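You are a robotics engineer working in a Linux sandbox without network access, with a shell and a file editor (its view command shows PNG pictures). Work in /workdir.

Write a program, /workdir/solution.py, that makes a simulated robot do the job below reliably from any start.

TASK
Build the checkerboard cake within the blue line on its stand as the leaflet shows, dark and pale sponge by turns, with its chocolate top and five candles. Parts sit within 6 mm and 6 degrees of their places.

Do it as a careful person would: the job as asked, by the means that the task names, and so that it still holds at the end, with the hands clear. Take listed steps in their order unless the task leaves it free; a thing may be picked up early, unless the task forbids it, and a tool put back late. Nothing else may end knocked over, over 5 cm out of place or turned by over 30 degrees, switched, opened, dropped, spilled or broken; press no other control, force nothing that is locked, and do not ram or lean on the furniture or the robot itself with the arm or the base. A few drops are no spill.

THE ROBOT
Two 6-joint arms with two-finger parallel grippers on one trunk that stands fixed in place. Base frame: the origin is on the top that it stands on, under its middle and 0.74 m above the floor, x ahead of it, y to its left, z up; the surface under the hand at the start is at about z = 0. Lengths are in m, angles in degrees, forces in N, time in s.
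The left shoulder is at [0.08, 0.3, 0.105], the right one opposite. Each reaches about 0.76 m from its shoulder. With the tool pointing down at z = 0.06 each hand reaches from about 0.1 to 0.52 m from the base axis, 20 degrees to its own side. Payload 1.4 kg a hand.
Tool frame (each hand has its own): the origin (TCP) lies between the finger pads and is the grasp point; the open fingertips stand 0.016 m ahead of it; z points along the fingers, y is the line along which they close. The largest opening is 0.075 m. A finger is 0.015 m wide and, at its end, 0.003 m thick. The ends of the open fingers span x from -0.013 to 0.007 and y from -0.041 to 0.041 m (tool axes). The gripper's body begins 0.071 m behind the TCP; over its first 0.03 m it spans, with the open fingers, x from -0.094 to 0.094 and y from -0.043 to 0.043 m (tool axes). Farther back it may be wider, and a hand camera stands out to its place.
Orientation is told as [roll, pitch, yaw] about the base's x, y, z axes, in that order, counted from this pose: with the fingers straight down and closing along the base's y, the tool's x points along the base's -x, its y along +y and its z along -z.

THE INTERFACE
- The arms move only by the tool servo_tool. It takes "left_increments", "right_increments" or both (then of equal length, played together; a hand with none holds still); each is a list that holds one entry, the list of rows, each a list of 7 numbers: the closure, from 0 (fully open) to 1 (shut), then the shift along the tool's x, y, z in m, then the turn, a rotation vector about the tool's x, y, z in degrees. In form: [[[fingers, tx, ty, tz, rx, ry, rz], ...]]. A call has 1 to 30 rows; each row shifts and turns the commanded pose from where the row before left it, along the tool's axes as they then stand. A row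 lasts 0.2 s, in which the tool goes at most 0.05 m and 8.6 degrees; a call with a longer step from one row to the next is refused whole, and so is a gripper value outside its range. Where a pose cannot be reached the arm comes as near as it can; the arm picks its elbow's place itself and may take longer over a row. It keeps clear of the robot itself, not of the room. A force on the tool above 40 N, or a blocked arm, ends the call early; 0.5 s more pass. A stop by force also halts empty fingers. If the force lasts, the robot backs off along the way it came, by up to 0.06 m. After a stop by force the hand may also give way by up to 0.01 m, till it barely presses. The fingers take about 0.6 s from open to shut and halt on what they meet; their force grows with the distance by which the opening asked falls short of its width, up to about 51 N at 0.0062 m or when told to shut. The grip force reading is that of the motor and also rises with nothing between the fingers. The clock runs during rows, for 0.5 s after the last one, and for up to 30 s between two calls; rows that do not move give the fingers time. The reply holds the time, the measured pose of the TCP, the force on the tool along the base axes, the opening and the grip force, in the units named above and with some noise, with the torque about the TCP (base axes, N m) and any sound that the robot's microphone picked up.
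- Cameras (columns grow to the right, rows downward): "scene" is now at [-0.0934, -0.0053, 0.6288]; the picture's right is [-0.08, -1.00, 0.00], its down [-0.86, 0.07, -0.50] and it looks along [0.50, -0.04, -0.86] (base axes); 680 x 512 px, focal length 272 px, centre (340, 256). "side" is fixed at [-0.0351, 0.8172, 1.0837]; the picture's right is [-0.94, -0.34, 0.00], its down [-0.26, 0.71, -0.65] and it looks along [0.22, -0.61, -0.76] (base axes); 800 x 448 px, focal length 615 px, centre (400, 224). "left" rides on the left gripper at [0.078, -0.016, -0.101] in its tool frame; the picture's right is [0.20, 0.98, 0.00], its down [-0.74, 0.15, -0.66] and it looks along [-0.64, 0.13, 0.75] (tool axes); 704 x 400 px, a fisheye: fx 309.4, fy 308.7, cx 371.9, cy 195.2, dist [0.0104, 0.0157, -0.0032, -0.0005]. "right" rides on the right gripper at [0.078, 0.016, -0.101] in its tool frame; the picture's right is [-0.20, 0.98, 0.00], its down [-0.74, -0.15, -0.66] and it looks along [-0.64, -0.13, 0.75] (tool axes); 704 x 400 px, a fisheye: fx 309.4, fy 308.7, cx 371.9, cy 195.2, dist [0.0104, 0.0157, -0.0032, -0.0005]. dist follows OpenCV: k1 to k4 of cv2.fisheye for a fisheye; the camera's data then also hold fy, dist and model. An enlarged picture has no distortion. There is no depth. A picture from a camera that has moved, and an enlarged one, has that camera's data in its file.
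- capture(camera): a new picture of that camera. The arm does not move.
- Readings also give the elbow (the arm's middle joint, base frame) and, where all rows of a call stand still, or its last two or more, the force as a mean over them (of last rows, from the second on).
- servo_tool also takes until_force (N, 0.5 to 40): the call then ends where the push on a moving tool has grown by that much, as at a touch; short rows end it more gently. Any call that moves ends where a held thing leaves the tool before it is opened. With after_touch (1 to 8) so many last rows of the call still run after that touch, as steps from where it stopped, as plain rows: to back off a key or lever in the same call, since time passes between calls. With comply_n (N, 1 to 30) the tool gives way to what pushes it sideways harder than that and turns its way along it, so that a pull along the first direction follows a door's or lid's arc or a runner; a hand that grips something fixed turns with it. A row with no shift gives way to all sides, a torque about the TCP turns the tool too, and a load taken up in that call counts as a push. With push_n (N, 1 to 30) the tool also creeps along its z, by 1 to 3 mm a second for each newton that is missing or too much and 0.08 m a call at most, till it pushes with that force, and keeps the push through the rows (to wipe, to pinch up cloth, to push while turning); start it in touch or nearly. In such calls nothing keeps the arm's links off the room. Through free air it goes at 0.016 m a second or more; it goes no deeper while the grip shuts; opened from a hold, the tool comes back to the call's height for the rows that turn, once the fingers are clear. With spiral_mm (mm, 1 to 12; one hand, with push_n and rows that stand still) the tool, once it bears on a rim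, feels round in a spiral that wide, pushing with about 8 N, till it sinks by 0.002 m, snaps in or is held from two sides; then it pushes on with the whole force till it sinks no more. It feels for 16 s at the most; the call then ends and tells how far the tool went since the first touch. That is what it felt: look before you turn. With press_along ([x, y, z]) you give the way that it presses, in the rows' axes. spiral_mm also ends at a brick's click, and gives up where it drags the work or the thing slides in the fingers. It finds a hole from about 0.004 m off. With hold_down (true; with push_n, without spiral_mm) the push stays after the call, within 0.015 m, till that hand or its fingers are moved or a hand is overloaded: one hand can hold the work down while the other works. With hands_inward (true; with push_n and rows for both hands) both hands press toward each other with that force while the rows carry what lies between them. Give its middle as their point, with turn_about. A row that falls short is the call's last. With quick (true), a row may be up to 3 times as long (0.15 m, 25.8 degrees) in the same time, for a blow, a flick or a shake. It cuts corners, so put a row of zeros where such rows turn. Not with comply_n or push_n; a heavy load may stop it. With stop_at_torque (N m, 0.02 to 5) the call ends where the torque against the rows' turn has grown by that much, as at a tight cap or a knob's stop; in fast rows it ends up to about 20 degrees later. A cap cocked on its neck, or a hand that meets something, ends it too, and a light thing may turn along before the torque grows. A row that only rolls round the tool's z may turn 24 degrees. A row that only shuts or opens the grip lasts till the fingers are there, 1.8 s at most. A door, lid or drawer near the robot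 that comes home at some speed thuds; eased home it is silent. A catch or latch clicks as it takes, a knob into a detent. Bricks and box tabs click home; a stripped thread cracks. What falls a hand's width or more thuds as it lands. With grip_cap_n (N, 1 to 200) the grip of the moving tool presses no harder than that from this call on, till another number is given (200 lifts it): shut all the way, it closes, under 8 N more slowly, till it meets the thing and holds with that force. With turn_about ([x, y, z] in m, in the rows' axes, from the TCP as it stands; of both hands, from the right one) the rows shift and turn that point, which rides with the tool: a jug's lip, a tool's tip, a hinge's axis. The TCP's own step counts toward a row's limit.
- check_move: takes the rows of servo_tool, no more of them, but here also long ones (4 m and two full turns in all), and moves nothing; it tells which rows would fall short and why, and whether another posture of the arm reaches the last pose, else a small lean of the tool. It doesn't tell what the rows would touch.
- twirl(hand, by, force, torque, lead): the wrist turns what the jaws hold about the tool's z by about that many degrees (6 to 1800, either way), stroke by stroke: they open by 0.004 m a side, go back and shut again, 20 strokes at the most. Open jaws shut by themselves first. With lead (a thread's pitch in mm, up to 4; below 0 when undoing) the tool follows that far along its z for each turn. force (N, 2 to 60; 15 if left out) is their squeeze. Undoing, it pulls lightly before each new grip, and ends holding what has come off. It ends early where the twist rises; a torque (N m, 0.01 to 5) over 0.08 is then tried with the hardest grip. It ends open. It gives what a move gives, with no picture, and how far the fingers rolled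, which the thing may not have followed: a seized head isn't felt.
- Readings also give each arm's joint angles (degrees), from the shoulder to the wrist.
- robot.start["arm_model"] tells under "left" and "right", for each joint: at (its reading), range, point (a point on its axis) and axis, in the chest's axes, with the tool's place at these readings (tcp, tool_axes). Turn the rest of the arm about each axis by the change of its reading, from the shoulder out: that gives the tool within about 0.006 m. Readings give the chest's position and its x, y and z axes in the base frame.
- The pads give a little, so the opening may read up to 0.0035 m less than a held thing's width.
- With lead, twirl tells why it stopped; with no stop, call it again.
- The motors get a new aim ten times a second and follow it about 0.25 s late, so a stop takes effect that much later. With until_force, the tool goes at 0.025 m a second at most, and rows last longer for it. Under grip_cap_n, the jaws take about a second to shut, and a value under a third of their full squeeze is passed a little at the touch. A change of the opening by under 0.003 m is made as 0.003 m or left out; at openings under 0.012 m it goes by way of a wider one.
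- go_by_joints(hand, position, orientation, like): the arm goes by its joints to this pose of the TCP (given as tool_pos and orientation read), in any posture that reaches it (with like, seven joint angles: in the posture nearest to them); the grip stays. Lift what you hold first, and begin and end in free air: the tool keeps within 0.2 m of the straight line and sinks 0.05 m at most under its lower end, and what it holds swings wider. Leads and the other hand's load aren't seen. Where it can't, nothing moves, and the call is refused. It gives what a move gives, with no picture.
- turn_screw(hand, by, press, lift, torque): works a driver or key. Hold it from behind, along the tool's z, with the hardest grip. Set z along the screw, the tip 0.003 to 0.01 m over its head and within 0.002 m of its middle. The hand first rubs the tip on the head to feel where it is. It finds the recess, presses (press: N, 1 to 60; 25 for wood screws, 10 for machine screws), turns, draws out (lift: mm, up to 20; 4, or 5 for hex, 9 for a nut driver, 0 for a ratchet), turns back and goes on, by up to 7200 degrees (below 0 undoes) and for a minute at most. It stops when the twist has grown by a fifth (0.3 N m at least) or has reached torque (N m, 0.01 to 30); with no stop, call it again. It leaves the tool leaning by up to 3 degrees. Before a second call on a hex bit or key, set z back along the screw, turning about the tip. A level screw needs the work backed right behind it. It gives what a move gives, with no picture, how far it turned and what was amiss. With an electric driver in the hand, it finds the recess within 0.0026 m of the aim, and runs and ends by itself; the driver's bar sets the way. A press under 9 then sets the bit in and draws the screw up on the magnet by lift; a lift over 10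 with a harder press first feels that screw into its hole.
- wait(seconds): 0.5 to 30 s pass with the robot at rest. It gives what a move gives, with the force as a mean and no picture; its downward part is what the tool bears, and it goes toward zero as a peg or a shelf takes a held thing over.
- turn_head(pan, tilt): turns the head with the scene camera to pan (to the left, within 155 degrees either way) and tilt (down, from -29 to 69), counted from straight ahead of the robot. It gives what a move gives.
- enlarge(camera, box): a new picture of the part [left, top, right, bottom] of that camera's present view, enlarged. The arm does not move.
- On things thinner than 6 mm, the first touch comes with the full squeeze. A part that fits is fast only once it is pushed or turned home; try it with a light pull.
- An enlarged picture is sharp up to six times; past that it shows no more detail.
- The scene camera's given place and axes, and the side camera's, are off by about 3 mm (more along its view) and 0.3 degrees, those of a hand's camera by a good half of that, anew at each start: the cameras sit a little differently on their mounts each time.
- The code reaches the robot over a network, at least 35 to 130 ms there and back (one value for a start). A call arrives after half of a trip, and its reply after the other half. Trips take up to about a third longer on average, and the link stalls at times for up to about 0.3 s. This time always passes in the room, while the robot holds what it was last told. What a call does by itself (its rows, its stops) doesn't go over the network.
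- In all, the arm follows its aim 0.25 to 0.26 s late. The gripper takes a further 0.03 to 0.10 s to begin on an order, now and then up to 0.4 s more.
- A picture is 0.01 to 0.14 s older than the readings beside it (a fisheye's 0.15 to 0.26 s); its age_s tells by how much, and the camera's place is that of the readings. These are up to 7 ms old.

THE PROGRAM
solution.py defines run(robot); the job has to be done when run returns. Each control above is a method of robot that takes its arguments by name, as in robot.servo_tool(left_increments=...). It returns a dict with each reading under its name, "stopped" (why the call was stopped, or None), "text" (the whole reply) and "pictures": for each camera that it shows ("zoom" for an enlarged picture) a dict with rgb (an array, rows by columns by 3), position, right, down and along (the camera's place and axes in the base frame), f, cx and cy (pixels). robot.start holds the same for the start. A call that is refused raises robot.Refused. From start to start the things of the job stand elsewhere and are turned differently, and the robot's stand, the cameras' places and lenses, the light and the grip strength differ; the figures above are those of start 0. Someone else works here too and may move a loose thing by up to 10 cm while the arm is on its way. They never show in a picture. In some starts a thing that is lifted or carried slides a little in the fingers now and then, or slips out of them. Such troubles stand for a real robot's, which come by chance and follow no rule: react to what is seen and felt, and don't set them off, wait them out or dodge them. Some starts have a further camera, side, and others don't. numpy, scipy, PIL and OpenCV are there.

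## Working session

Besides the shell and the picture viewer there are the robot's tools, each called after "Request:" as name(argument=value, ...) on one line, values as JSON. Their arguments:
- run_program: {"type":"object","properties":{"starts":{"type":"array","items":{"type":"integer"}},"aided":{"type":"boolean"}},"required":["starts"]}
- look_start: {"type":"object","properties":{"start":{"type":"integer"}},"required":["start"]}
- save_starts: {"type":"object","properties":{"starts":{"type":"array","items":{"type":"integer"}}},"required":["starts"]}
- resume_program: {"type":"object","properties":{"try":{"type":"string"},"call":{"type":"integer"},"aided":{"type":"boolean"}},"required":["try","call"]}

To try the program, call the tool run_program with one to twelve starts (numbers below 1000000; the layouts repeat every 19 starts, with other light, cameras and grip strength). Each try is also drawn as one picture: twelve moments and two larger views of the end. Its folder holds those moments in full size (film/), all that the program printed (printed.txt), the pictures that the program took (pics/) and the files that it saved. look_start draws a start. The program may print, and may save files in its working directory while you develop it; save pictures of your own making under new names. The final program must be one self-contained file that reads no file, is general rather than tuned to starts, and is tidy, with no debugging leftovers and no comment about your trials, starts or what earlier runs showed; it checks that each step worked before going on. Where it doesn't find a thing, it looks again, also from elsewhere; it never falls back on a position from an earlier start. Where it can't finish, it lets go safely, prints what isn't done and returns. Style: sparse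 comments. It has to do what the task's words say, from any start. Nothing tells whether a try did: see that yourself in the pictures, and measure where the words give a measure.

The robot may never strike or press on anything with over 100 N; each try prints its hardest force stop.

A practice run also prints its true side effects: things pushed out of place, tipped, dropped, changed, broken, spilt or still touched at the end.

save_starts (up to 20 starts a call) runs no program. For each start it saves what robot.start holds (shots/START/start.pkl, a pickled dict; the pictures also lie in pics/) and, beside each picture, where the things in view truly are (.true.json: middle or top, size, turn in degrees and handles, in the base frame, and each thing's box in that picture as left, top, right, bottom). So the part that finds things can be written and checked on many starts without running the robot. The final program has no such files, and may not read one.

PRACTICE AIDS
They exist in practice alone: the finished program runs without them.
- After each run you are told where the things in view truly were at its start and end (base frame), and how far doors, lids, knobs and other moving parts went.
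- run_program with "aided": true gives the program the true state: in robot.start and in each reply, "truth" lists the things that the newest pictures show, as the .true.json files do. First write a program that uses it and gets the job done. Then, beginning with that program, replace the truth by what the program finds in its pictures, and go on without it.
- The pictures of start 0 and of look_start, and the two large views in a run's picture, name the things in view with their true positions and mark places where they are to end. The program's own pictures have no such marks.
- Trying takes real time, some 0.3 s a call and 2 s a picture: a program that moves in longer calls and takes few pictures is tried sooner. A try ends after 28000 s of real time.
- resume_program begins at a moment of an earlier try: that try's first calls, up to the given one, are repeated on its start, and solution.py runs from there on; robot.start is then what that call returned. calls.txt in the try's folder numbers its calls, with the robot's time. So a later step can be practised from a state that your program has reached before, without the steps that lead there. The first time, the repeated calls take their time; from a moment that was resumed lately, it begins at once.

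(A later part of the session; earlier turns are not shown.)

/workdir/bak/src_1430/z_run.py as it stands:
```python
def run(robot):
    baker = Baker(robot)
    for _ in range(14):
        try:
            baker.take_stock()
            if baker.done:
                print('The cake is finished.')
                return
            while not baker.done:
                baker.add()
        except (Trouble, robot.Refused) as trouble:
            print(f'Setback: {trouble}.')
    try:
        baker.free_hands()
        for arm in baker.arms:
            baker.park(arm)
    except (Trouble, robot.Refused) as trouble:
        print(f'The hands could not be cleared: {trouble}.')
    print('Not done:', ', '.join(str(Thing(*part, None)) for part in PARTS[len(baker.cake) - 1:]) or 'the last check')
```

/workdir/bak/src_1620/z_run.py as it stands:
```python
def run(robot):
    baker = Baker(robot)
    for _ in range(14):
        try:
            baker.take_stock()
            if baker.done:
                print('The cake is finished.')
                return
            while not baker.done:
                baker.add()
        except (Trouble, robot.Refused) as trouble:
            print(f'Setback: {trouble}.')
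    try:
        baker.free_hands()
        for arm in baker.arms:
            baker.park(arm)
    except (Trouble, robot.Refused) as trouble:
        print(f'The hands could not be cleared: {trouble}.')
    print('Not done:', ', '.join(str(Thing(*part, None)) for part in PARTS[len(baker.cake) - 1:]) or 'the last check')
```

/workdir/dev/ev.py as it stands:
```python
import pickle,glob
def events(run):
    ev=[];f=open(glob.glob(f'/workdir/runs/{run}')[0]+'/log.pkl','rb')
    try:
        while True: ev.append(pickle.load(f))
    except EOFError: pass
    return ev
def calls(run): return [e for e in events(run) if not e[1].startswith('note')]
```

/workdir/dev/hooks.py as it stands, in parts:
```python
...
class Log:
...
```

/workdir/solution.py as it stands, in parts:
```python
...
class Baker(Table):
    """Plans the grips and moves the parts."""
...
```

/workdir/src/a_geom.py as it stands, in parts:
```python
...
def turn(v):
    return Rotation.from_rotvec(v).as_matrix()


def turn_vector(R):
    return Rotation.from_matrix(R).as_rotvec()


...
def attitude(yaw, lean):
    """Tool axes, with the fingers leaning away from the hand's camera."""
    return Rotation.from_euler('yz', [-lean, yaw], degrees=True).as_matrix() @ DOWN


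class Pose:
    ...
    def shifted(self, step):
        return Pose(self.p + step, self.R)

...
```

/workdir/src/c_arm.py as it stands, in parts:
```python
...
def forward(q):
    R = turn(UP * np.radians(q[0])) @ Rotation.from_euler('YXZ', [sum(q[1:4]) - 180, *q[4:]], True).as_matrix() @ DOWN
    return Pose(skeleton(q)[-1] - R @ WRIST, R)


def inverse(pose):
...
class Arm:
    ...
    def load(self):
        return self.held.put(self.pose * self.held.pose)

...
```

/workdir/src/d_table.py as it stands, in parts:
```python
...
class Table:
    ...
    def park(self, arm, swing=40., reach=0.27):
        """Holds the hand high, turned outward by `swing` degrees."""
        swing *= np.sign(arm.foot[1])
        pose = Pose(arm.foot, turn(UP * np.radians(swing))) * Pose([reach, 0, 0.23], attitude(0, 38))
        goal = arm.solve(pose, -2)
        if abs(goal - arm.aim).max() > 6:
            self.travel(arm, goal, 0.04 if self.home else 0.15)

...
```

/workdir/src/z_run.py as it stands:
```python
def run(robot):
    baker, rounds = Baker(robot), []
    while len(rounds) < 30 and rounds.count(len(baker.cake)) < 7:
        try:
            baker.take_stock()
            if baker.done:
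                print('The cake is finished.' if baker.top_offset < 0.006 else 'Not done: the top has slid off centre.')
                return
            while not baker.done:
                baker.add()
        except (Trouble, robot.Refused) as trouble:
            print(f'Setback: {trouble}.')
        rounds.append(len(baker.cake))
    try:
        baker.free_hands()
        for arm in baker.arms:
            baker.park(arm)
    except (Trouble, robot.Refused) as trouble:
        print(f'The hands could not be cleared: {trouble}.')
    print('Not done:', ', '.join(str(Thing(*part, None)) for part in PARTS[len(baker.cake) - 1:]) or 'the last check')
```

```bash
cd /workdir; cat > dev/x_probe.py <<'E'
@guarded
def run(robot):
    robot = Log(robot)
    b = Baker(robot); right, left = b.arms
    def probe(arm, poses):
        poses = [forward(arm.sent).shifted(arm.foot)] + poses
        steps = [a.inverse() * c for a, c in zip(poses, poses[1:])]
        rows = [[0.85, *s.p.tolist(), *np.degrees(turn_vector(s.R)).tolist()] for s in steps]
        r = robot.check_move(**{f'{arm.side}_increments': [rows]})
        return r
    right.closure = left.closure = 0.85
    b.park(left); b.park(right, 0, 0.27)
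    out = []
    for lean in (0, -15, -30, -45):
        for yaw in (0, 45, 90, -45, -90):
            for side in (0, 1):
                if side and (not yaw or not lean): continue
                R = attitude(yaw, lean) if not side else turn(np.radians([0, -lean, 0])) @ attitude(yaw, 0)
                xs = np.arange(0.25, 0.115, -0.005)
                r = probe(right, [Pose([0.27, -0.3, 0.12], R)] + [Pose([x, -0.3, 0.035], R) for x in xs])
                out.append(('R', lean, yaw, side, {k: v for k, v in r.items() if k != 'pictures'}))
    for swing, reach in ((40, 0.27), (60, 0.42), (90, 0.42), (115, 0.42)):
        b.park(right, swing, reach)
        for lean in (36, 44):
            for yaw in (-95, -80, -65):
                R = attitude(yaw, lean)
                xs = np.arange(0.25, 0.115, -0.005)
                r = probe(left, [Pose([0.33, 0, 0.2], attitude(-45, 40)), Pose([0.25, -0.25, 0.1], R)] + [Pose([x, -0.3, 0.03], R) for x in xs])
                out.append(('L', swing, reach, lean, yaw, {k: v for k, v in r.items() if k != 'pictures'}))
    pickle.dump(out, open('probe.pkl', 'wb'))
E
python3 build.py x_probe
```

```text
x_probe 1630 lines
```

Request:
run_program(starts=[1], aided=true)

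```text
start 1: the program ran to its end; ended at 21 s after 56 calls; force stops 1, the hardest at 40 N; side effects: none; picture: runs/035_start1/film.png
truly, at the start (base frame, m): cake stand middle [0.417, -0.07, 0.034], turned -90.0 degrees; chocolate sponge round middle [0.312, -0.23, 0.027], turned -90.0 degrees; small vanilla sponge ring middle [0.224, -0.469, 0.027], turned -146.0 degrees; large chocolate sponge ring middle [0.454, 0.29, 0.027], turned -90.0 degrees; vanilla sponge round middle [0.386, -0.212, 0.027], turned -46.0 degrees; small chocolate sponge ring middle [0.169, -0.298, 0.02], turned 84.0 degrees; large vanilla sponge ring middle [0.29, 0.29, 0.027], turned -90.0 degrees; chocolate sponge round middle [0.464, -0.284, 0.027], turned 1.0 degrees; small vanilla sponge ring middle [0.292, 0.13, 0.027], turned -90.0 degrees; large chocolate sponge ring middle [0.452, 0.125, 0.027], turned -90.0 degrees; chocolate cake top middle [0.442, -0.4, 0.026], turned -90.0 degrees; birthday candle middle [0.244, 0.01, 0.054], turned -90.0 degrees; birthday candle middle [0.244, -0.035, 0.054], turned -90.0 degrees; birthday candle middle [0.244, -0.08, 0.054], turned -90.0 degrees; birthday candle middle [0.244, -0.125, 0.054], turned -90.0 degrees; birthday candle middle [0.244, -0.17, 0.054], turned -90.0 degrees
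truly, at the end (base frame, m): cake stand middle [0.417, -0.07, 0.034], turned -90.0 degrees; chocolate sponge round middle [0.312, -0.23, 0.027], turned -90.0 degrees; small vanilla sponge ring middle [0.224, -0.469, 0.027], turned -146.0 degrees; large chocolate sponge ring middle [0.454, 0.29, 0.027], turned -90.0 degrees; vanilla sponge round middle [0.386, -0.212, 0.027], turned -46.0 degrees; small chocolate sponge ring middle [0.169, -0.298, 0.02], turned 84.0 degrees; large vanilla sponge ring middle [0.29, 0.29, 0.027], turned -90.0 degrees; chocolate sponge round middle [0.464, -0.284, 0.027], turned 1.0 degrees; small vanilla sponge ring middle [0.292, 0.13, 0.027], turned -90.0 degrees; large chocolate sponge ring middle [0.452, 0.125, 0.027], turned -90.0 degrees; chocolate cake top middle [0.442, -0.4, 0.026], turned -90.0 degrees; birthday candle middle [0.244, 0.01, 0.054], turned -90.0 degrees; birthday candle middle [0.244, -0.035, 0.054], turned -90.0 degrees; birthday candle middle [0.244, -0.08, 0.054], turned -90.0 degrees; birthday candle middle [0.244, -0.125, 0.054], turned -90.0 degrees; birthday candle middle [0.244, -0.17, 0.054], turned -90.0 degrees
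CRASH Trouble('the right arm was stopped: stopped in row 4 (right hand): the force on the tool passed its limit at 40 N (the readings are from after the sto 733
```

```bash
cd /workdir; python3 - <<'E'
import pickle,glob
o=pickle.load(open(glob.glob('runs/035*/probe.pkl')[0],'rb'))
print(o[0][-1].keys()); print(o[0][-1]['text'][:1500]); print(o[-1][-1]['text'][:1500])
E
```

```text
Traceback (most recent call last):
  File "<stdin>", line 2, in <module>
IndexError: list index out of range
```

```bash
cd /workdir/dev; python3 - <<'E'
from ev import *
C=calls('035*')
for e in C[3:5]+C[-3:]: print(e[0],e[1],{k:v for k,v in e[3].items() if 'check' in e[1] or 'tool_pos' in k or 'force' in k})
E
```

```text
3 check_move {'stopped': None, 'right hand would fall short': "row 9, 10, 11, 12, 13, 14, 15, 16, 17, 18, 19, 20, 21, 22, 23, 24, 25, 26, 27, 28 (row 9: the arm would meet the robot's body; short by 0.004 m and 0.0 degrees; no clear posture reaches the last pose from here)", 'truth': [{'name': 'cake stand', 'centre': [0.417, -0.07, 0.034], 'size': [0.192, 0.192, 0.04], 'yaw': -90.0, 'tilt': 0, 'foot_top_z': [0.014, 0.054]}, {'name': 'chocolate sponge round', 'centre': [0.312, -0.23, 0.027], 'size': [0.047, 0.047, 0.026], 'yaw': -90.0, 'tilt': 0, 'foot_top_z': [0.014, 0.04]}, {'name': 'small vanilla sponge ring', 'centre': [0.224, -0.469, 0.027], 'size': [0.095, 0.095, 0.026], 'yaw': -146.0, 'tilt': 0, 'foot_top_z': [0.014, 0.04]}, {'name': 'large chocolate sponge ring', 'centre': [0.454, 0.29, 0.027], 'size': [0.144, 0.144, 0.026], 'yaw': -90.0, 'tilt': 0, 'foot_top_z': [0.014, 0.04]}, {'name': 'vanilla sponge round', 'centre': [0.386, -0.212, 0.027], 'size': [0.047, 0.047, 0.026], 'yaw': -46.0, 'tilt': 0, 'foot_top_z': [0.014, 0.04]}, {'name': 'small chocolate sponge ring',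 'centre': [0.169, -0.298, 0.02], 'size': [0.095, 0.095, 0.026], 'yaw': 84.0, 'tilt': 9, 'foot_top_z': [-0.001, 0.041]}, {'name': 'large vanilla sponge ring', 'centre': [0.29, 0.29, 0.027], 'size': [0.144, 0.144, 0.026], 'yaw': -90.0, 'tilt': 0, 'foot_top_z': [0.014, 0.04]}, {'name': 'chocolate sponge round', 'centre': [0.464, -0.284, 0.027], 'size': [0.047, 0.047, 0.026], 'yaw': 1.0, 'tilt': 0, 'foot_top_z': [0.014, 0.04]}, {'name': 'small vanilla sponge ring', 'centre': [0.292, 0.13, 0.027], 'size': [0.095, 0.095, 0.026], 'yaw': -90.0, 'tilt': 0, 'foot_top_z': [0.014, 0.04]}, {'name': 'large chocolate sponge ring', 'centre': [0.452, 0.125, 0.027], 'size': [0.144, 0.144, 0.026], 'yaw': -90.0, 'tilt': 0, 'foot_top_z': [0.014, 0.04]}, {'name': 'chocolate cake top', 'centre': [0.442, -0.4, 0.026], 'size': [0.146, 0.146, 0.023], 'yaw': -90.0, 'tilt': 0, 'foot_top_z': [0.014, 0.037]}, {'name': 'birthday candle', 'centre': [0.244, 0.01, 0.054], 'size': [0.008, 0.008, 0.07], 'yaw': -90.0, 'tilt': 0, 'foot_top_z': [0.019, 0.089]}, {'name': 'birthday candle', 'centre': [0.244, -0.035, 0.054], 'size': [0.008, 0.008, 0.07], 'yaw': -90.0, 'tilt': 0, 'foot_top_z': [0.019, 0.089]}, {'name': 'birthday candle', 'centre': [0.244, -0.08, 0.054], 'size': [0.008, 0.008, 0.07], 'yaw': -90.0, 'tilt': 0, 'foot_top_z': [0.019, 0.089]}, {'name': 'birthday candle', 'centre': [0.244, -0.125, 0.054], 'size': [0.008, 0.008, 0.07], 'yaw': -90.0, 'tilt': 0, 'foot_top_z': [0.019, 0.089]}, {'name': 'birthday candle', 'centre': [0.244, -0.17, 0.054], 'size': [0.008, 0.008, 0.07], 'yaw': -90.0, 'tilt': 0, 'foot_top_z': [0.019, 0.089]}], 'pictures': {}}
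4 check_move {'stopped': None, 'right hand would fall short': "row 18, 19, 20, 21, 22, 23, 24, 25, 26, 27, 28 (row 18: the arm would meet the robot's body; short by 0.006 m and 0.0 degrees; no clear posture reaches the last pose from here)", 'truth': [{'name': 'cake stand', 'centre': [0.417, -0.07, 0.034], 'size': [0.192, 0.192, 0.04], 'yaw': -90.0, 'tilt': 0, 'foot_top_z': [0.014, 0.054]}, {'name': 'chocolate sponge round', 'centre': [0.312, -0.23, 0.027], 'size': [0.047, 0.047, 0.026], 'yaw': -90.0, 'tilt': 0, 'foot_top_z': [0.014, 0.04]}, {'name': 'small vanilla sponge ring', 'centre': [0.224, -0.469, 0.027], 'size': [0.095, 0.095, 0.026], 'yaw': -146.0, 'tilt': 0, 'foot_top_z': [0.014, 0.04]}, {'name': 'large chocolate sponge ring', 'centre': [0.454, 0.29, 0.027], 'size': [0.144, 0.144, 0.026], 'yaw': -90.0, 'tilt': 0, 'foot_top_z': [0.014, 0.04]}, {'name': 'vanilla sponge round', 'centre': [0.386, -0.212, 0.027], 'size': [0.047, 0.047, 0.026], 'yaw': -46.0, 'tilt': 0, 'foot_top_z': [0.014, 0.04]}, {'name': 'small chocolate sponge ring', 'centre': [0.169, -0.298, 0.02], 'size': [0.095, 0.095, 0.026], 'yaw': 84.0, 'tilt': 9, 'foot_top_z': [-0.001, 0.041]}, {'name': 'large vanilla sponge ring', 'centre': [0.29, 0.29, 0.027], 'size': [0.144, 0.144, 0.026], 'yaw': -90.0, 'tilt': 0, 'foot_top_z': [0.014, 0.04]}, {'name': 'chocolate sponge round', 'centre': [0.464, -0.284, 0.027], 'size': [0.047, 0.047, 0.026], 'yaw': 1.0, 'tilt': 0, 'foot_top_z': [0.014, 0.04]}, {'name': 'small vanilla sponge ring', 'centre': [0.292, 0.13, 0.027], 'size': [0.095, 0.095, 0.026], 'yaw': -90.0, 'tilt': 0, 'foot_top_z': [0.014, 0.04]}, {'name': 'large chocolate sponge ring', 'centre': [0.452, 0.125, 0.027], 'size': [0.144, 0.144, 0.026], 'yaw': -90.0, 'tilt': 0, 'foot_top_z': [0.014, 0.04]},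 {'name': 'chocolate cake top', 'centre': [0.442, -0.4, 0.026], 'size': [0.146, 0.146, 0.023], 'yaw': -90.0, 'tilt': 0, 'foot_top_z': [0.014, 0.037]}, {'name': 'birthday candle', 'centre': [0.244, 0.01, 0.054], 'size': [0.008, 0.008, 0.07], 'yaw': -90.0, 'tilt': 0, 'foot_top_z': [0.019, 0.089]}, {'name': 'birthday candle', 'centre': [0.244, -0.035, 0.054], 'size': [0.008, 0.008, 0.07], 'yaw': -90.0, 'tilt': 0, 'foot_top_z': [0.019, 0.089]}, {'name': 'birthday candle', 'centre': [0.244, -0.08, 0.054], 'size': [0.008, 0.008, 0.07], 'yaw': -90.0, 'tilt': 0, 'foot_top_z': [0.019, 0.089]}, {'name': 'birthday candle', 'centre': [0.244, -0.125, 0.054], 'size': [0.008, 0.008, 0.07], 'yaw': -90.0, 'tilt': 0, 'foot_top_z': [0.019, 0.089]}, {'name': 'birthday candle', 'centre': [0.244, -0.17, 0.054], 'size': [0.008, 0.008, 0.07], 'yaw': -90.0, 'tilt': 0, 'foot_top_z': [0.019, 0.089]}], 'pictures': {}}
54 check_move {'stopped': None, 'left hand would fall short': 'row 25, 26, 27, 28, 29 (row 25: the arm would meet the other arm; short by 0.005 m and 0.0 degrees; no clear posture reaches the last pose from here)', 'truth': [{'name': 'cake stand', 'centre': [0.417, -0.07, 0.034], 'size': [0.192, 0.192, 0.04], 'yaw': -90.0, 'tilt': 0, 'foot_top_z': [0.014, 0.054]}, {'name': 'chocolate sponge round', 'centre': [0.312, -0.23, 0.027], 'size': [0.047, 0.047, 0.026], 'yaw': -90.0, 'tilt': 0, 'foot_top_z': [0.014, 0.04]}, {'name': 'small vanilla sponge ring', 'centre': [0.224, -0.469, 0.027], 'size': [0.095, 0.095, 0.026], 'yaw': -146.0, 'tilt': 0, 'foot_top_z': [0.014, 0.04]}, {'name': 'large chocolate sponge ring', 'centre': [0.454, 0.29, 0.027], 'size': [0.144, 0.144, 0.026], 'yaw': -90.0, 'tilt': 0, 'foot_top_z': [0.014, 0.04]}, {'name': 'vanilla sponge round', 'centre': [0.386, -0.212,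 0.027], 'size': [0.047, 0.047, 0.026], 'yaw': -46.0, 'tilt': 0, 'foot_top_z': [0.014, 0.04]}, {'name': 'small chocolate sponge ring', 'centre': [0.169, -0.298, 0.02], 'size': [0.095, 0.095, 0.026], 'yaw': 84.0, 'tilt': 9, 'foot_top_z': [-0.001, 0.041]}, {'name': 'large vanilla sponge ring', 'centre': [0.29, 0.29, 0.027], 'size': [0.144, 0.144, 0.026], 'yaw': -90.0, 'tilt': 0, 'foot_top_z': [0.014, 0.04]}, {'name': 'chocolate sponge round', 'centre': [0.464, -0.284, 0.027], 'size': [0.047, 0.047, 0.026], 'yaw': 1.0, 'tilt': 0, 'foot_top_z': [0.014, 0.04]}, {'name': 'small vanilla sponge ring', 'centre': [0.292, 0.13, 0.027], 'size': [0.095, 0.095, 0.026], 'yaw': -90.0, 'tilt': 0, 'foot_top_z': [0.014, 0.04]}, {'name': 'large chocolate sponge ring', 'centre': [0.452, 0.125, 0.027], 'size': [0.144, 0.144, 0.026], 'yaw': -90.0, 'tilt': 0, 'foot_top_z': [0.014, 0.04]}, {'name': 'chocolate cake top', 'centre': [0.442, -0.4, 0.026], 'size': [0.146, 0.146, 0.023], 'yaw': -90.0, 'tilt': 0, 'foot_top_z': [0.014, 0.037]}, {'name': 'birthday candle', 'centre': [0.244, 0.01, 0.054], 'size': [0.008, 0.008, 0.07], 'yaw': -90.0, 'tilt': 0, 'foot_top_z': [0.019, 0.089]}, {'name': 'birthday candle', 'centre': [0.244, -0.035, 0.054], 'size': [0.008, 0.008, 0.07], 'yaw': -90.0, 'tilt': 0, 'foot_top_z': [0.019, 0.089]}, {'name': 'birthday candle', 'centre': [0.244, -0.08, 0.054], 'size': [0.008, 0.008, 0.07], 'yaw': -90.0, 'tilt': 0, 'foot_top_z': [0.019, 0.089]}, {'name': 'birthday candle', 'centre': [0.244, -0.125, 0.054], 'size': [0.008, 0.008, 0.07], 'yaw': -90.0, 'tilt': 0, 'foot_top_z': [0.019, 0.089]}, {'name': 'birthday candle', 'centre': [0.244, -0.17, 0.054], 'size': [0.008, 0.008, 0.07], 'yaw': -90.0, 'tilt': 0, 'foot_top_z': [0.019, 0.089]}], 'pictures': {}}
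55 check_move {'stopped': None, 'left hand would fall short': "row 20, 21, 22, 23, 24, 25, 26, 27, 28, 29 (row 20: the arm would meet the robot's body; short by 0.007 m and 0.0 degrees; no clear posture reaches the last pose from here)", 'truth': [{'name': 'cake stand', 'centre': [0.417, -0.07, 0.034], 'size': [0.192, 0.192, 0.04], 'yaw': -90.0, 'tilt': 0, 'foot_top_z': [0.014, 0.054]}, {'name': 'chocolate sponge round', 'centre': [0.312, -0.23, 0.027], 'size': [0.047, 0.047, 0.026], 'yaw': -90.0, 'tilt': 0, 'foot_top_z': [0.014, 0.04]}, {'name': 'small vanilla sponge ring', 'centre': [0.224, -0.469, 0.027], 'size': [0.095, 0.095, 0.026], 'yaw': -146.0, 'tilt': 0, 'foot_top_z': [0.014, 0.04]}, {'name': 'large chocolate sponge ring', 'centre': [0.454, 0.29, 0.027], 'size': [0.144, 0.144, 0.026], 'yaw': -90.0, 'tilt': 0, 'foot_top_z': [0.014, 0.04]}, {'name': 'vanilla sponge round', 'centre': [0.386, -0.212, 0.027], 'size': [0.047, 0.047, 0.026], 'yaw': -46.0, 'tilt': 0, 'foot_top_z': [0.014, 0.04]}, {'name': 'small chocolate sponge ring', 'centre': [0.169, -0.298, 0.02], 'size': [0.095, 0.095, 0.026], 'yaw': 84.0, 'tilt': 9, 'foot_top_z': [-0.001, 0.041]}, {'name': 'large vanilla sponge ring', 'centre': [0.29, 0.29, 0.027], 'size': [0.144, 0.144, 0.026], 'yaw': -90.0, 'tilt': 0, 'foot_top_z': [0.014, 0.04]}, {'name': 'chocolate sponge round', 'centre': [0.464, -0.284, 0.027], 'size': [0.047, 0.047, 0.026], 'yaw': 1.0, 'tilt': 0, 'foot_top_z': [0.014, 0.04]}, {'name': 'small vanilla sponge ring', 'centre': [0.292, 0.13, 0.027], 'size': [0.095, 0.095, 0.026], 'yaw': -90.0, 'tilt': 0, 'foot_top_z': [0.014, 0.04]}, {'name': 'large chocolate sponge ring', 'centre': [0.452, 0.125, 0.027], 'size': [0.144, 0.144, 0.026], 'yaw': -90.0, 'tilt': 0, 'foot_top_z': [0.014, 0.04]}, {'name':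 'chocolate cake top', 'centre': [0.442, -0.4, 0.026], 'size': [0.146, 0.146, 0.023], 'yaw': -90.0, 'tilt': 0, 'foot_top_z': [0.014, 0.037]}, {'name': 'birthday candle', 'centre': [0.244, 0.01, 0.054], 'size': [0.008, 0.008, 0.07], 'yaw': -90.0, 'tilt': 0, 'foot_top_z': [0.019, 0.089]}, {'name': 'birthday candle', 'centre': [0.244, -0.035, 0.054], 'size': [0.008, 0.008, 0.07], 'yaw': -90.0, 'tilt': 0, 'foot_top_z': [0.019, 0.089]}, {'name': 'birthday candle', 'centre': [0.244, -0.08, 0.054], 'size': [0.008, 0.008, 0.07], 'yaw': -90.0, 'tilt': 0, 'foot_top_z': [0.019, 0.089]}, {'name': 'birthday candle', 'centre': [0.244, -0.125, 0.054], 'size': [0.008, 0.008, 0.07], 'yaw': -90.0, 'tilt': 0, 'foot_top_z': [0.019, 0.089]}, {'name': 'birthday candle', 'centre': [0.244, -0.17, 0.054], 'size': [0.008, 0.008, 0.07], 'yaw': -90.0, 'tilt': 0, 'foot_top_z': [0.019, 0.089]}], 'pictures': {}}
56 servo_tool {'left_tool_pos': [0.2662, 0.4739, 0.2296], 'left_force': [0.9, 0.5, 1.3], 'left_grip_force': 0.1, 'right_tool_pos': [0.0895, -0.6247, 0.2338], 'right_force': [-0.9, -3.5, 2.4], 'right_grip_force': 0.0}
```

View /workdir/runs/035_start1/film.png

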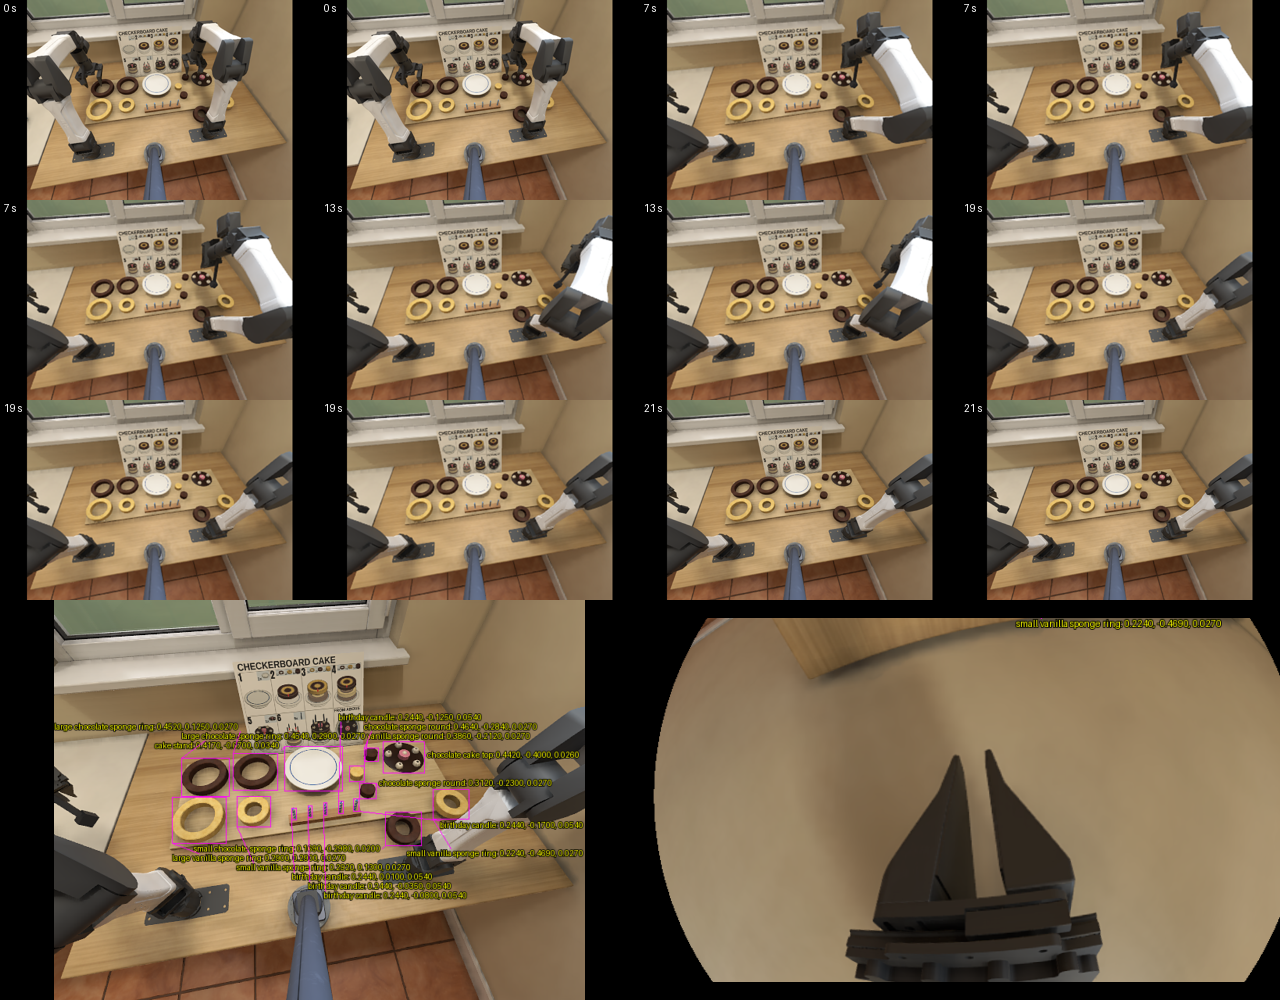

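```bash
cd /workdir; wc -l src/*.py; cat src/c_arm.py
```

```text
  160 src/a_geom.py
  386 src/b_vision.py
  249 src/c_arm.py
  206 src/d_table.py
  501 src/e_baker.py
   20 src/z_run.py
 1522 total
# ---------------------------------------------------------------- arms

SHOULDER, LINKS, ELBOW = (0.02, 0.105), np.array([0.264, 0.2523, 0.074]), 13.75
WRIST = np.array([-0.044, 0, -0.1663])
LIMITS = np.array([[-125, -70, 30, -80, -70, -112], [125, 110, 168, 83, 70, 112]])
SHAKE = np.outer([0.4, -0.35, 0.3, -0.25, 0.2, -0.15, 0.1, 0], [1, 1, -1.3, 1.5, 1.5, 1.5])
OPEN = 0.0755
# Cuts through a finger: place along the tool's z, extent along x, thickness.
FINGER = [(0.016, -0.004, 0.007, 0.003), (0., -0.013, 0.007, 0.006), (-0.03, -0.03, 0.004, 0.018),
          (-0.05, -0.055, 0., 0.028), (-0.07, -0.085, -0.002, 0.028)]
PAD = np.array([0.001, 0, 0.011])
TIP = np.array([0.006, 0.0015, 0.016])
# How far off the readings may be: the joints (degrees) and the arm's foot (m).
DOUBT = np.array([1, 1, 1.5, 3, 3, 3, 0.004, 0.004, 0.004])


def skeleton(q):
    """Shoulder, elbow, forearm's end and wrist, from the arm's foot."""
    slopes = np.radians(np.cumsum(q[1:4]) - [0, ELBOW, 0])
    r = np.cumsum(np.r_[SHOULDER[0], LINKS * np.sin(slopes)])
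    z = np.cumsum(np.r_[SHOULDER[1], LINKS * np.cos(slopes)])
    return np.c_[r * np.cos(np.radians(q[0])), r * np.sin(np.radians(q[0])), z]


def forward(q):
    R = turn(UP * np.radians(q[0])) @ Rotation.from_euler('YXZ', [sum(q[1:4]) - 180, *q[4:]], True).as_matrix() @ DOWN
    return Pose(skeleton(q)[-1] - R @ WRIST, R)


def inverse(pose):
    wrist = pose.at(WRIST)
    swing = heading(wrist)
    pitch, yaw, roll = Rotation.from_matrix(turn(-UP * np.radians(swing)) @ pose.R @ DOWN).as_euler('YXZ', True)
    a, b, c = LINKS
    r = norm(wrist[:2]) + c * np.sin(np.radians(pitch)) - SHOULDER[0]
    z = wrist[2] + c * np.cos(np.radians(pitch)) - SHOULDER[1]
    bend = np.arccos(np.clip((r * r + z * z - a * a - b * b) / (2 * a * b), -1, 1))
    shoulder = np.degrees(np.arctan2(r, z) - np.arctan2(b * np.sin(bend), a + b * np.cos(bend)))
    elbow = np.degrees(bend) + ELBOW
    return np.array([swing, shoulder, elbow, 180 + pitch - shoulder - elbow, yaw, roll])


def box(xs, ys, zs):
    return np.array([[x, y, z] for z in zs for x in xs for y in ys], float)


def leeway(q):
    """How much nearer to its own shoulder and upper arm the robot would let the hand come."""
    hand = np.vstack([box((-0.085, -0.01), (-0.035, 0, 0.035), (-0.05, -0.1, -0.15)), box([0.07], (-0.02, 0.02), [-0.11])])
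    shoulder, elbow = skeleton(q)[:2]
    arm = np.vstack([np.linspace(0 * UP, shoulder, 10), np.linspace(shoulder, elbow, 20)])
    return norm(forward(q).at(hand)[:, None] - arm).min() - 0.0645


def hand_blocks(width):
    """Convex blocks that make up the fingers and the gripper's body, in the tool's axes."""
    blocks = []
    for side in (1, -1):
        cuts = [box((x0, x1), side * (width / 2 + np.array([0, t])), [z]) for z, x0, x1, t in FINGER]
        blocks += [np.vstack(pair) for pair in zip(cuts, cuts[1:])]
    half = max(0.045, width / 2 + 0.03)
    return blocks + [box((-0.094, 0.006), (-half, half), (-0.1, -0.066))]


class Arm:
    """One arm, with a model of how its true pose differs from its readings."""

    def __init__(self, robot, side):
        self.robot, self.side = robot, side
        self.foot = np.r_[np.add(robot.start['arm_model'][side]['point'][0], robot.start['chest position'])[:2], 0]
        self.error, self.sightings = np.zeros(len(DOUBT)), []
        self.closure, self.held, self.squash, self.bias = 0., None, None, np.zeros(3)
        self.read(robot.start)
        self.aim, self.sent, self.slack = self.q, self.q, np.zeros(6)
        self.mount = forward(self.q).shifted(self.foot).inverse() * camera_pose(robot.start['pictures'][side])
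        self.lens = self.mount
        self.gain = white_balance(View(robot.start['pictures'][side]), self.pose.p[1])

    def read(self, reply):
        R = Rotation.from_euler('xyz', reply[f'{self.side}_orientation'], True).as_matrix() @ DOWN
        self.q = inverse(Pose(reply[f'{self.side}_tool_pos'] - self.foot, R))
        self.width = reply[f'{self.side}_width']

    def tool(self, q, error=None):
        error = self.error if error is None else error
        return forward(q + error[:6]).shifted(self.foot + error[6:])

    @property
    def pose(self):
        return self.tool(self.q)

    @property
    def load(self):
        return self.held.put(self.pose * self.held.pose)

    def solve(self, pose, spare=0.):
        """The joint readings that put the tool there, or None."""
        q = inverse(pose.shifted(-self.foot - self.error[6:])) - self.error[:6]
        return q if (q > LIMITS[0] + spare).all() and (q < LIMITS[1] - spare).all() else None

    def reach(self, pose):
        q = self.solve(pose, -2)
        if q is None:
            raise Trouble(f'the {self.side} hand cannot reach its goal')
        return q

    def points(self, width):
        """Points on the fingers, the body and the camera, in the tool's axes."""
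        blocks = hand_blocks(width)
        stalk = np.linspace([0, 0, -0.09], self.mount.p, 5)
        camera = self.mount.at(box((-0.015, 0.015), (-0.015, 0.015), (-0.028, 0.002)))
        return np.vstack([np.linspace(b[:4], b[4:], 3).reshape(-1, 3) for b in blocks] + [stalk, camera])

    def blocks(self):
        joints = np.vstack([0 * UP, skeleton(self.q + self.error[:6])]) + self.foot
        cube = box(*[(-0.02, 0.02)] * 3)
        links = [np.vstack([a + cube, b + cube]) for a, b in zip(joints, [*joints[1:], self.pose.at(WRIST * [1, 0, 0.6])])]
        return links + [self.pose.at(b) for b in (*hand_blocks(self.width), self.points(self.width)[-13:])]

    def view(self, picture, margin):
        aside = (forward(self.q).shifted(self.foot) * self.mount).inverse() * camera_pose(picture)
        view = View(picture, self.gain, self.pose * self.lens * aside)
        view.cover([self.pose.at(block) for block in hand_blocks(self.width)], margin)
        return view

    def look(self, *close):
        """A picture from the hand and, if any things are named, an enlarged one of these."""
        picture = self.robot.capture(camera=self.side)['pictures'][self.side]
        self.q = inverse((camera_pose(picture) * self.mount.inverse()).shifted(-self.foot))
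        views = [self.view(picture, 0.002)]
        if close:
            uv = views[0].project(np.vstack([thing.hull() for thing in close]))
            size = np.array(views[0].free.shape[::-1])
            box = [*np.clip(uv.min(0) - 20, 0, size - 60), *np.clip(uv.max(0) + 20, 60, size)]
            reply = self.robot.enlarge(camera=self.side, box=[int(v) for v in box])
            views.append(self.view(reply['pictures']['zoom'], 0.0005))
        return views

    def find_tips(self, views):
        """Corrects the camera's place on the hand by where the open fingertips stand in these pictures."""
        view, light = views[-1], np.max([view.image[..., 1] for view in views], 0)
        tips = (TIP + [0, self.width / 2, 0]) * [[1, 1, 1], [1, -1, 1]]
        across = []
        for uv in view.project(self.pose.at(tips)):
            window = uv + np.stack(np.meshgrid(*[np.arange(-15, 15, 0.25)] * 2), -1)
            patch = sample(light, window)
            dark = patch < (np.percentile(patch, 4) + np.median(patch[:16])) / 2
            row = len(dark) - np.argmin(dark.sum(1)[::-1] >= 12)
            if row == len(dark):
                return
            ray = view.rays(window[row][dark[row]].mean(0)) @ self.pose.R
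            across.append(np.eye(3) - np.outer(ray, ray))
        place = np.linalg.solve(sum(across), sum(m @ tip for m, tip in zip(across, tips)))
        note('  tips', (place - self.mount.p) * 1e3, [round(norm(m @ (tip - place)) * 1e3, 2) for m, tip in zip(across, tips)])  #dev
        if norm(place - self.mount.p) < 0.009 and norm(across[0] @ (tips[0] - place)) < 0.0008:
            self.lens = Pose(place, self.mount.R)

    def learn(self):
        """Refines the model with the sightings of level things whose places are known."""

        def misses(x):
            rows = []
            for q, seen, true, tilt in self.sightings:
                pose = self.tool(q, x * DOUBT) * self.lens * seen
                rows += [(pose.p - true) / [0.002, 0.002, 0.0015], pose.axis[:2] / tilt]
            rows = np.concatenate(rows)
            return np.r_[rows / (1 + rows ** 2 / 9) ** 0.3, x]

        if self.sightings:
            self.error = least_squares(misses, self.error / DOUBT, max_nfev=12).x * DOUBT

    def play(self, path, **options):
        """Runs through these joint angles, one a row, and comes to rest."""
        self.aim = path[-1]
        path = np.array([*path, self.aim, self.aim]) - self.slack
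        for part in np.split(path, range(30, len(path), 30)):
            poses = [forward(q) for q in (self.sent, *part)]
            steps = [a.inverse() * b for a, b in zip(poses, poses[1:])]
            rows = [[self.closure, *s.p.tolist(), *np.degrees(turn_vector(s.R)).tolist()] for s in steps]
            reply = self.robot.servo_tool(**{f'{self.side}_increments': [rows]}, **options)
            self.read(reply)
            self.sent = part[-1]
            if reply['stopped']:
                self.aim, self.sent, self.slack = self.q, self.q, np.zeros(6)
                raise Trouble(f'the {self.side} arm was stopped: {reply["stopped"]}')

    def steps(self, goals, pace):
        """Rows from the present aim through these joint angles, at most `pace` metres each."""
        path = [self.aim]
        for goal in goals:
            poses = [forward(q) for q in np.linspace(path[-1], goal, 7)]
            rate = max(max(norm(b.p - a.p) / pace, norm(turn_vector(a.R.T @ b.R)) / min(4 * pace, 0.13))
                       for a, b in zip(poses, poses[1:]))
            path += list(np.linspace(path[-1], goal, int(6 * rate) + 2)[1:])
        return path[1:]

    def line(self, goal, pace=0.012):
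        start = self.tool(self.aim)
        count = int(norm(goal.p - start.p) / 0.02) + 1
        return self.steps([self.reach(start.towards(goal, share)) for share in np.linspace(0, 1, count + 1)[1:]], pace)

    def move(self, goal, pace=0.012):
        self.play(self.line(goal, pace))

    def settle(self, goal, within=0.001):
        """Moves in a line and ends with a fading shake, which frees the joints from their friction."""
        for attempt in range(4):
            path = self.line(goal)
            self.play([*path, *(path[-1] + SHAKE)])
            if attempt and norm(self.pose.p - goal.p) > 0.015:
                self.aim, self.slack = self.q, np.zeros(6)
                raise Trouble(f'the {self.side} hand is held up')
            miss = norm((self.pose.p - goal.p) * [1, 1, 0.4])
            note('    off', (self.pose.p - goal.p) * 1e3, self.q - self.aim, self.slack)  #dev
            self.slack = np.clip(self.slack + (0.4 if miss < 0.0015 else 0.6) * (self.q - self.aim), -4.5, 4.5)
            if miss < within:
                break

    def ease(self, step, sway=0., pace=0.002, shake=0.5):
        """Shifts the tool slowly, with a tremble against friction and a circling that lets a part find its hole."""
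        start, count = self.tool(self.aim), int(norm(step) / pace) + 1
        path = []
        for k in range(1, count + 7):
            size = min(k / 2, 1, (count + 6 - k) / 6)
            shift = min(k / count, 1) * step + size * sway * spokes(5)[k % 5]
            path.append(self.reach(start.shifted(shift)) + size * shake * SHAKE[0] * (-1) ** k)
        self.play(path)
        note('    eased', (self.pose.p - start.p - step) * 1e3, self.q - self.aim)  #dev

    def raised(self, q, level):
        """The same pose at this height, leaning out as far as the reach demands."""
        pose = self.tool(q)
        out = unit((pose.p - self.foot) * [1, 1, 0])
        for lean in np.radians(np.arange(0, 60, 2.)):
            p = np.r_[pose.p[:2], max(level, pose.p[2])] - 0.1 * lean * out * (norm(pose.p - self.foot) > 0.4)
            lifted = self.solve(Pose(p, turn(lean * np.cross(out, UP)) @ pose.R), -2)
            if lifted is not None:
                return lifted
        return q

    def fingers(self, width, force=None):
        """Opens or shuts the fingers and waits till they stand still."""
        self.closure = float(np.clip(1 - width / OPEN, 0, 1))
        for _ in range(4):
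            before = self.width
            rows = {f'{self.side}_increments': [[[self.closure, 0, 0, 0, 0, 0, 0]] * 4]}
            self.read(self.robot.servo_tool(**rows, **({'grip_cap_n': force} if force else {})))
            if min(abs(self.width - before), abs(self.width - width)) < 0.0012:
                break
```

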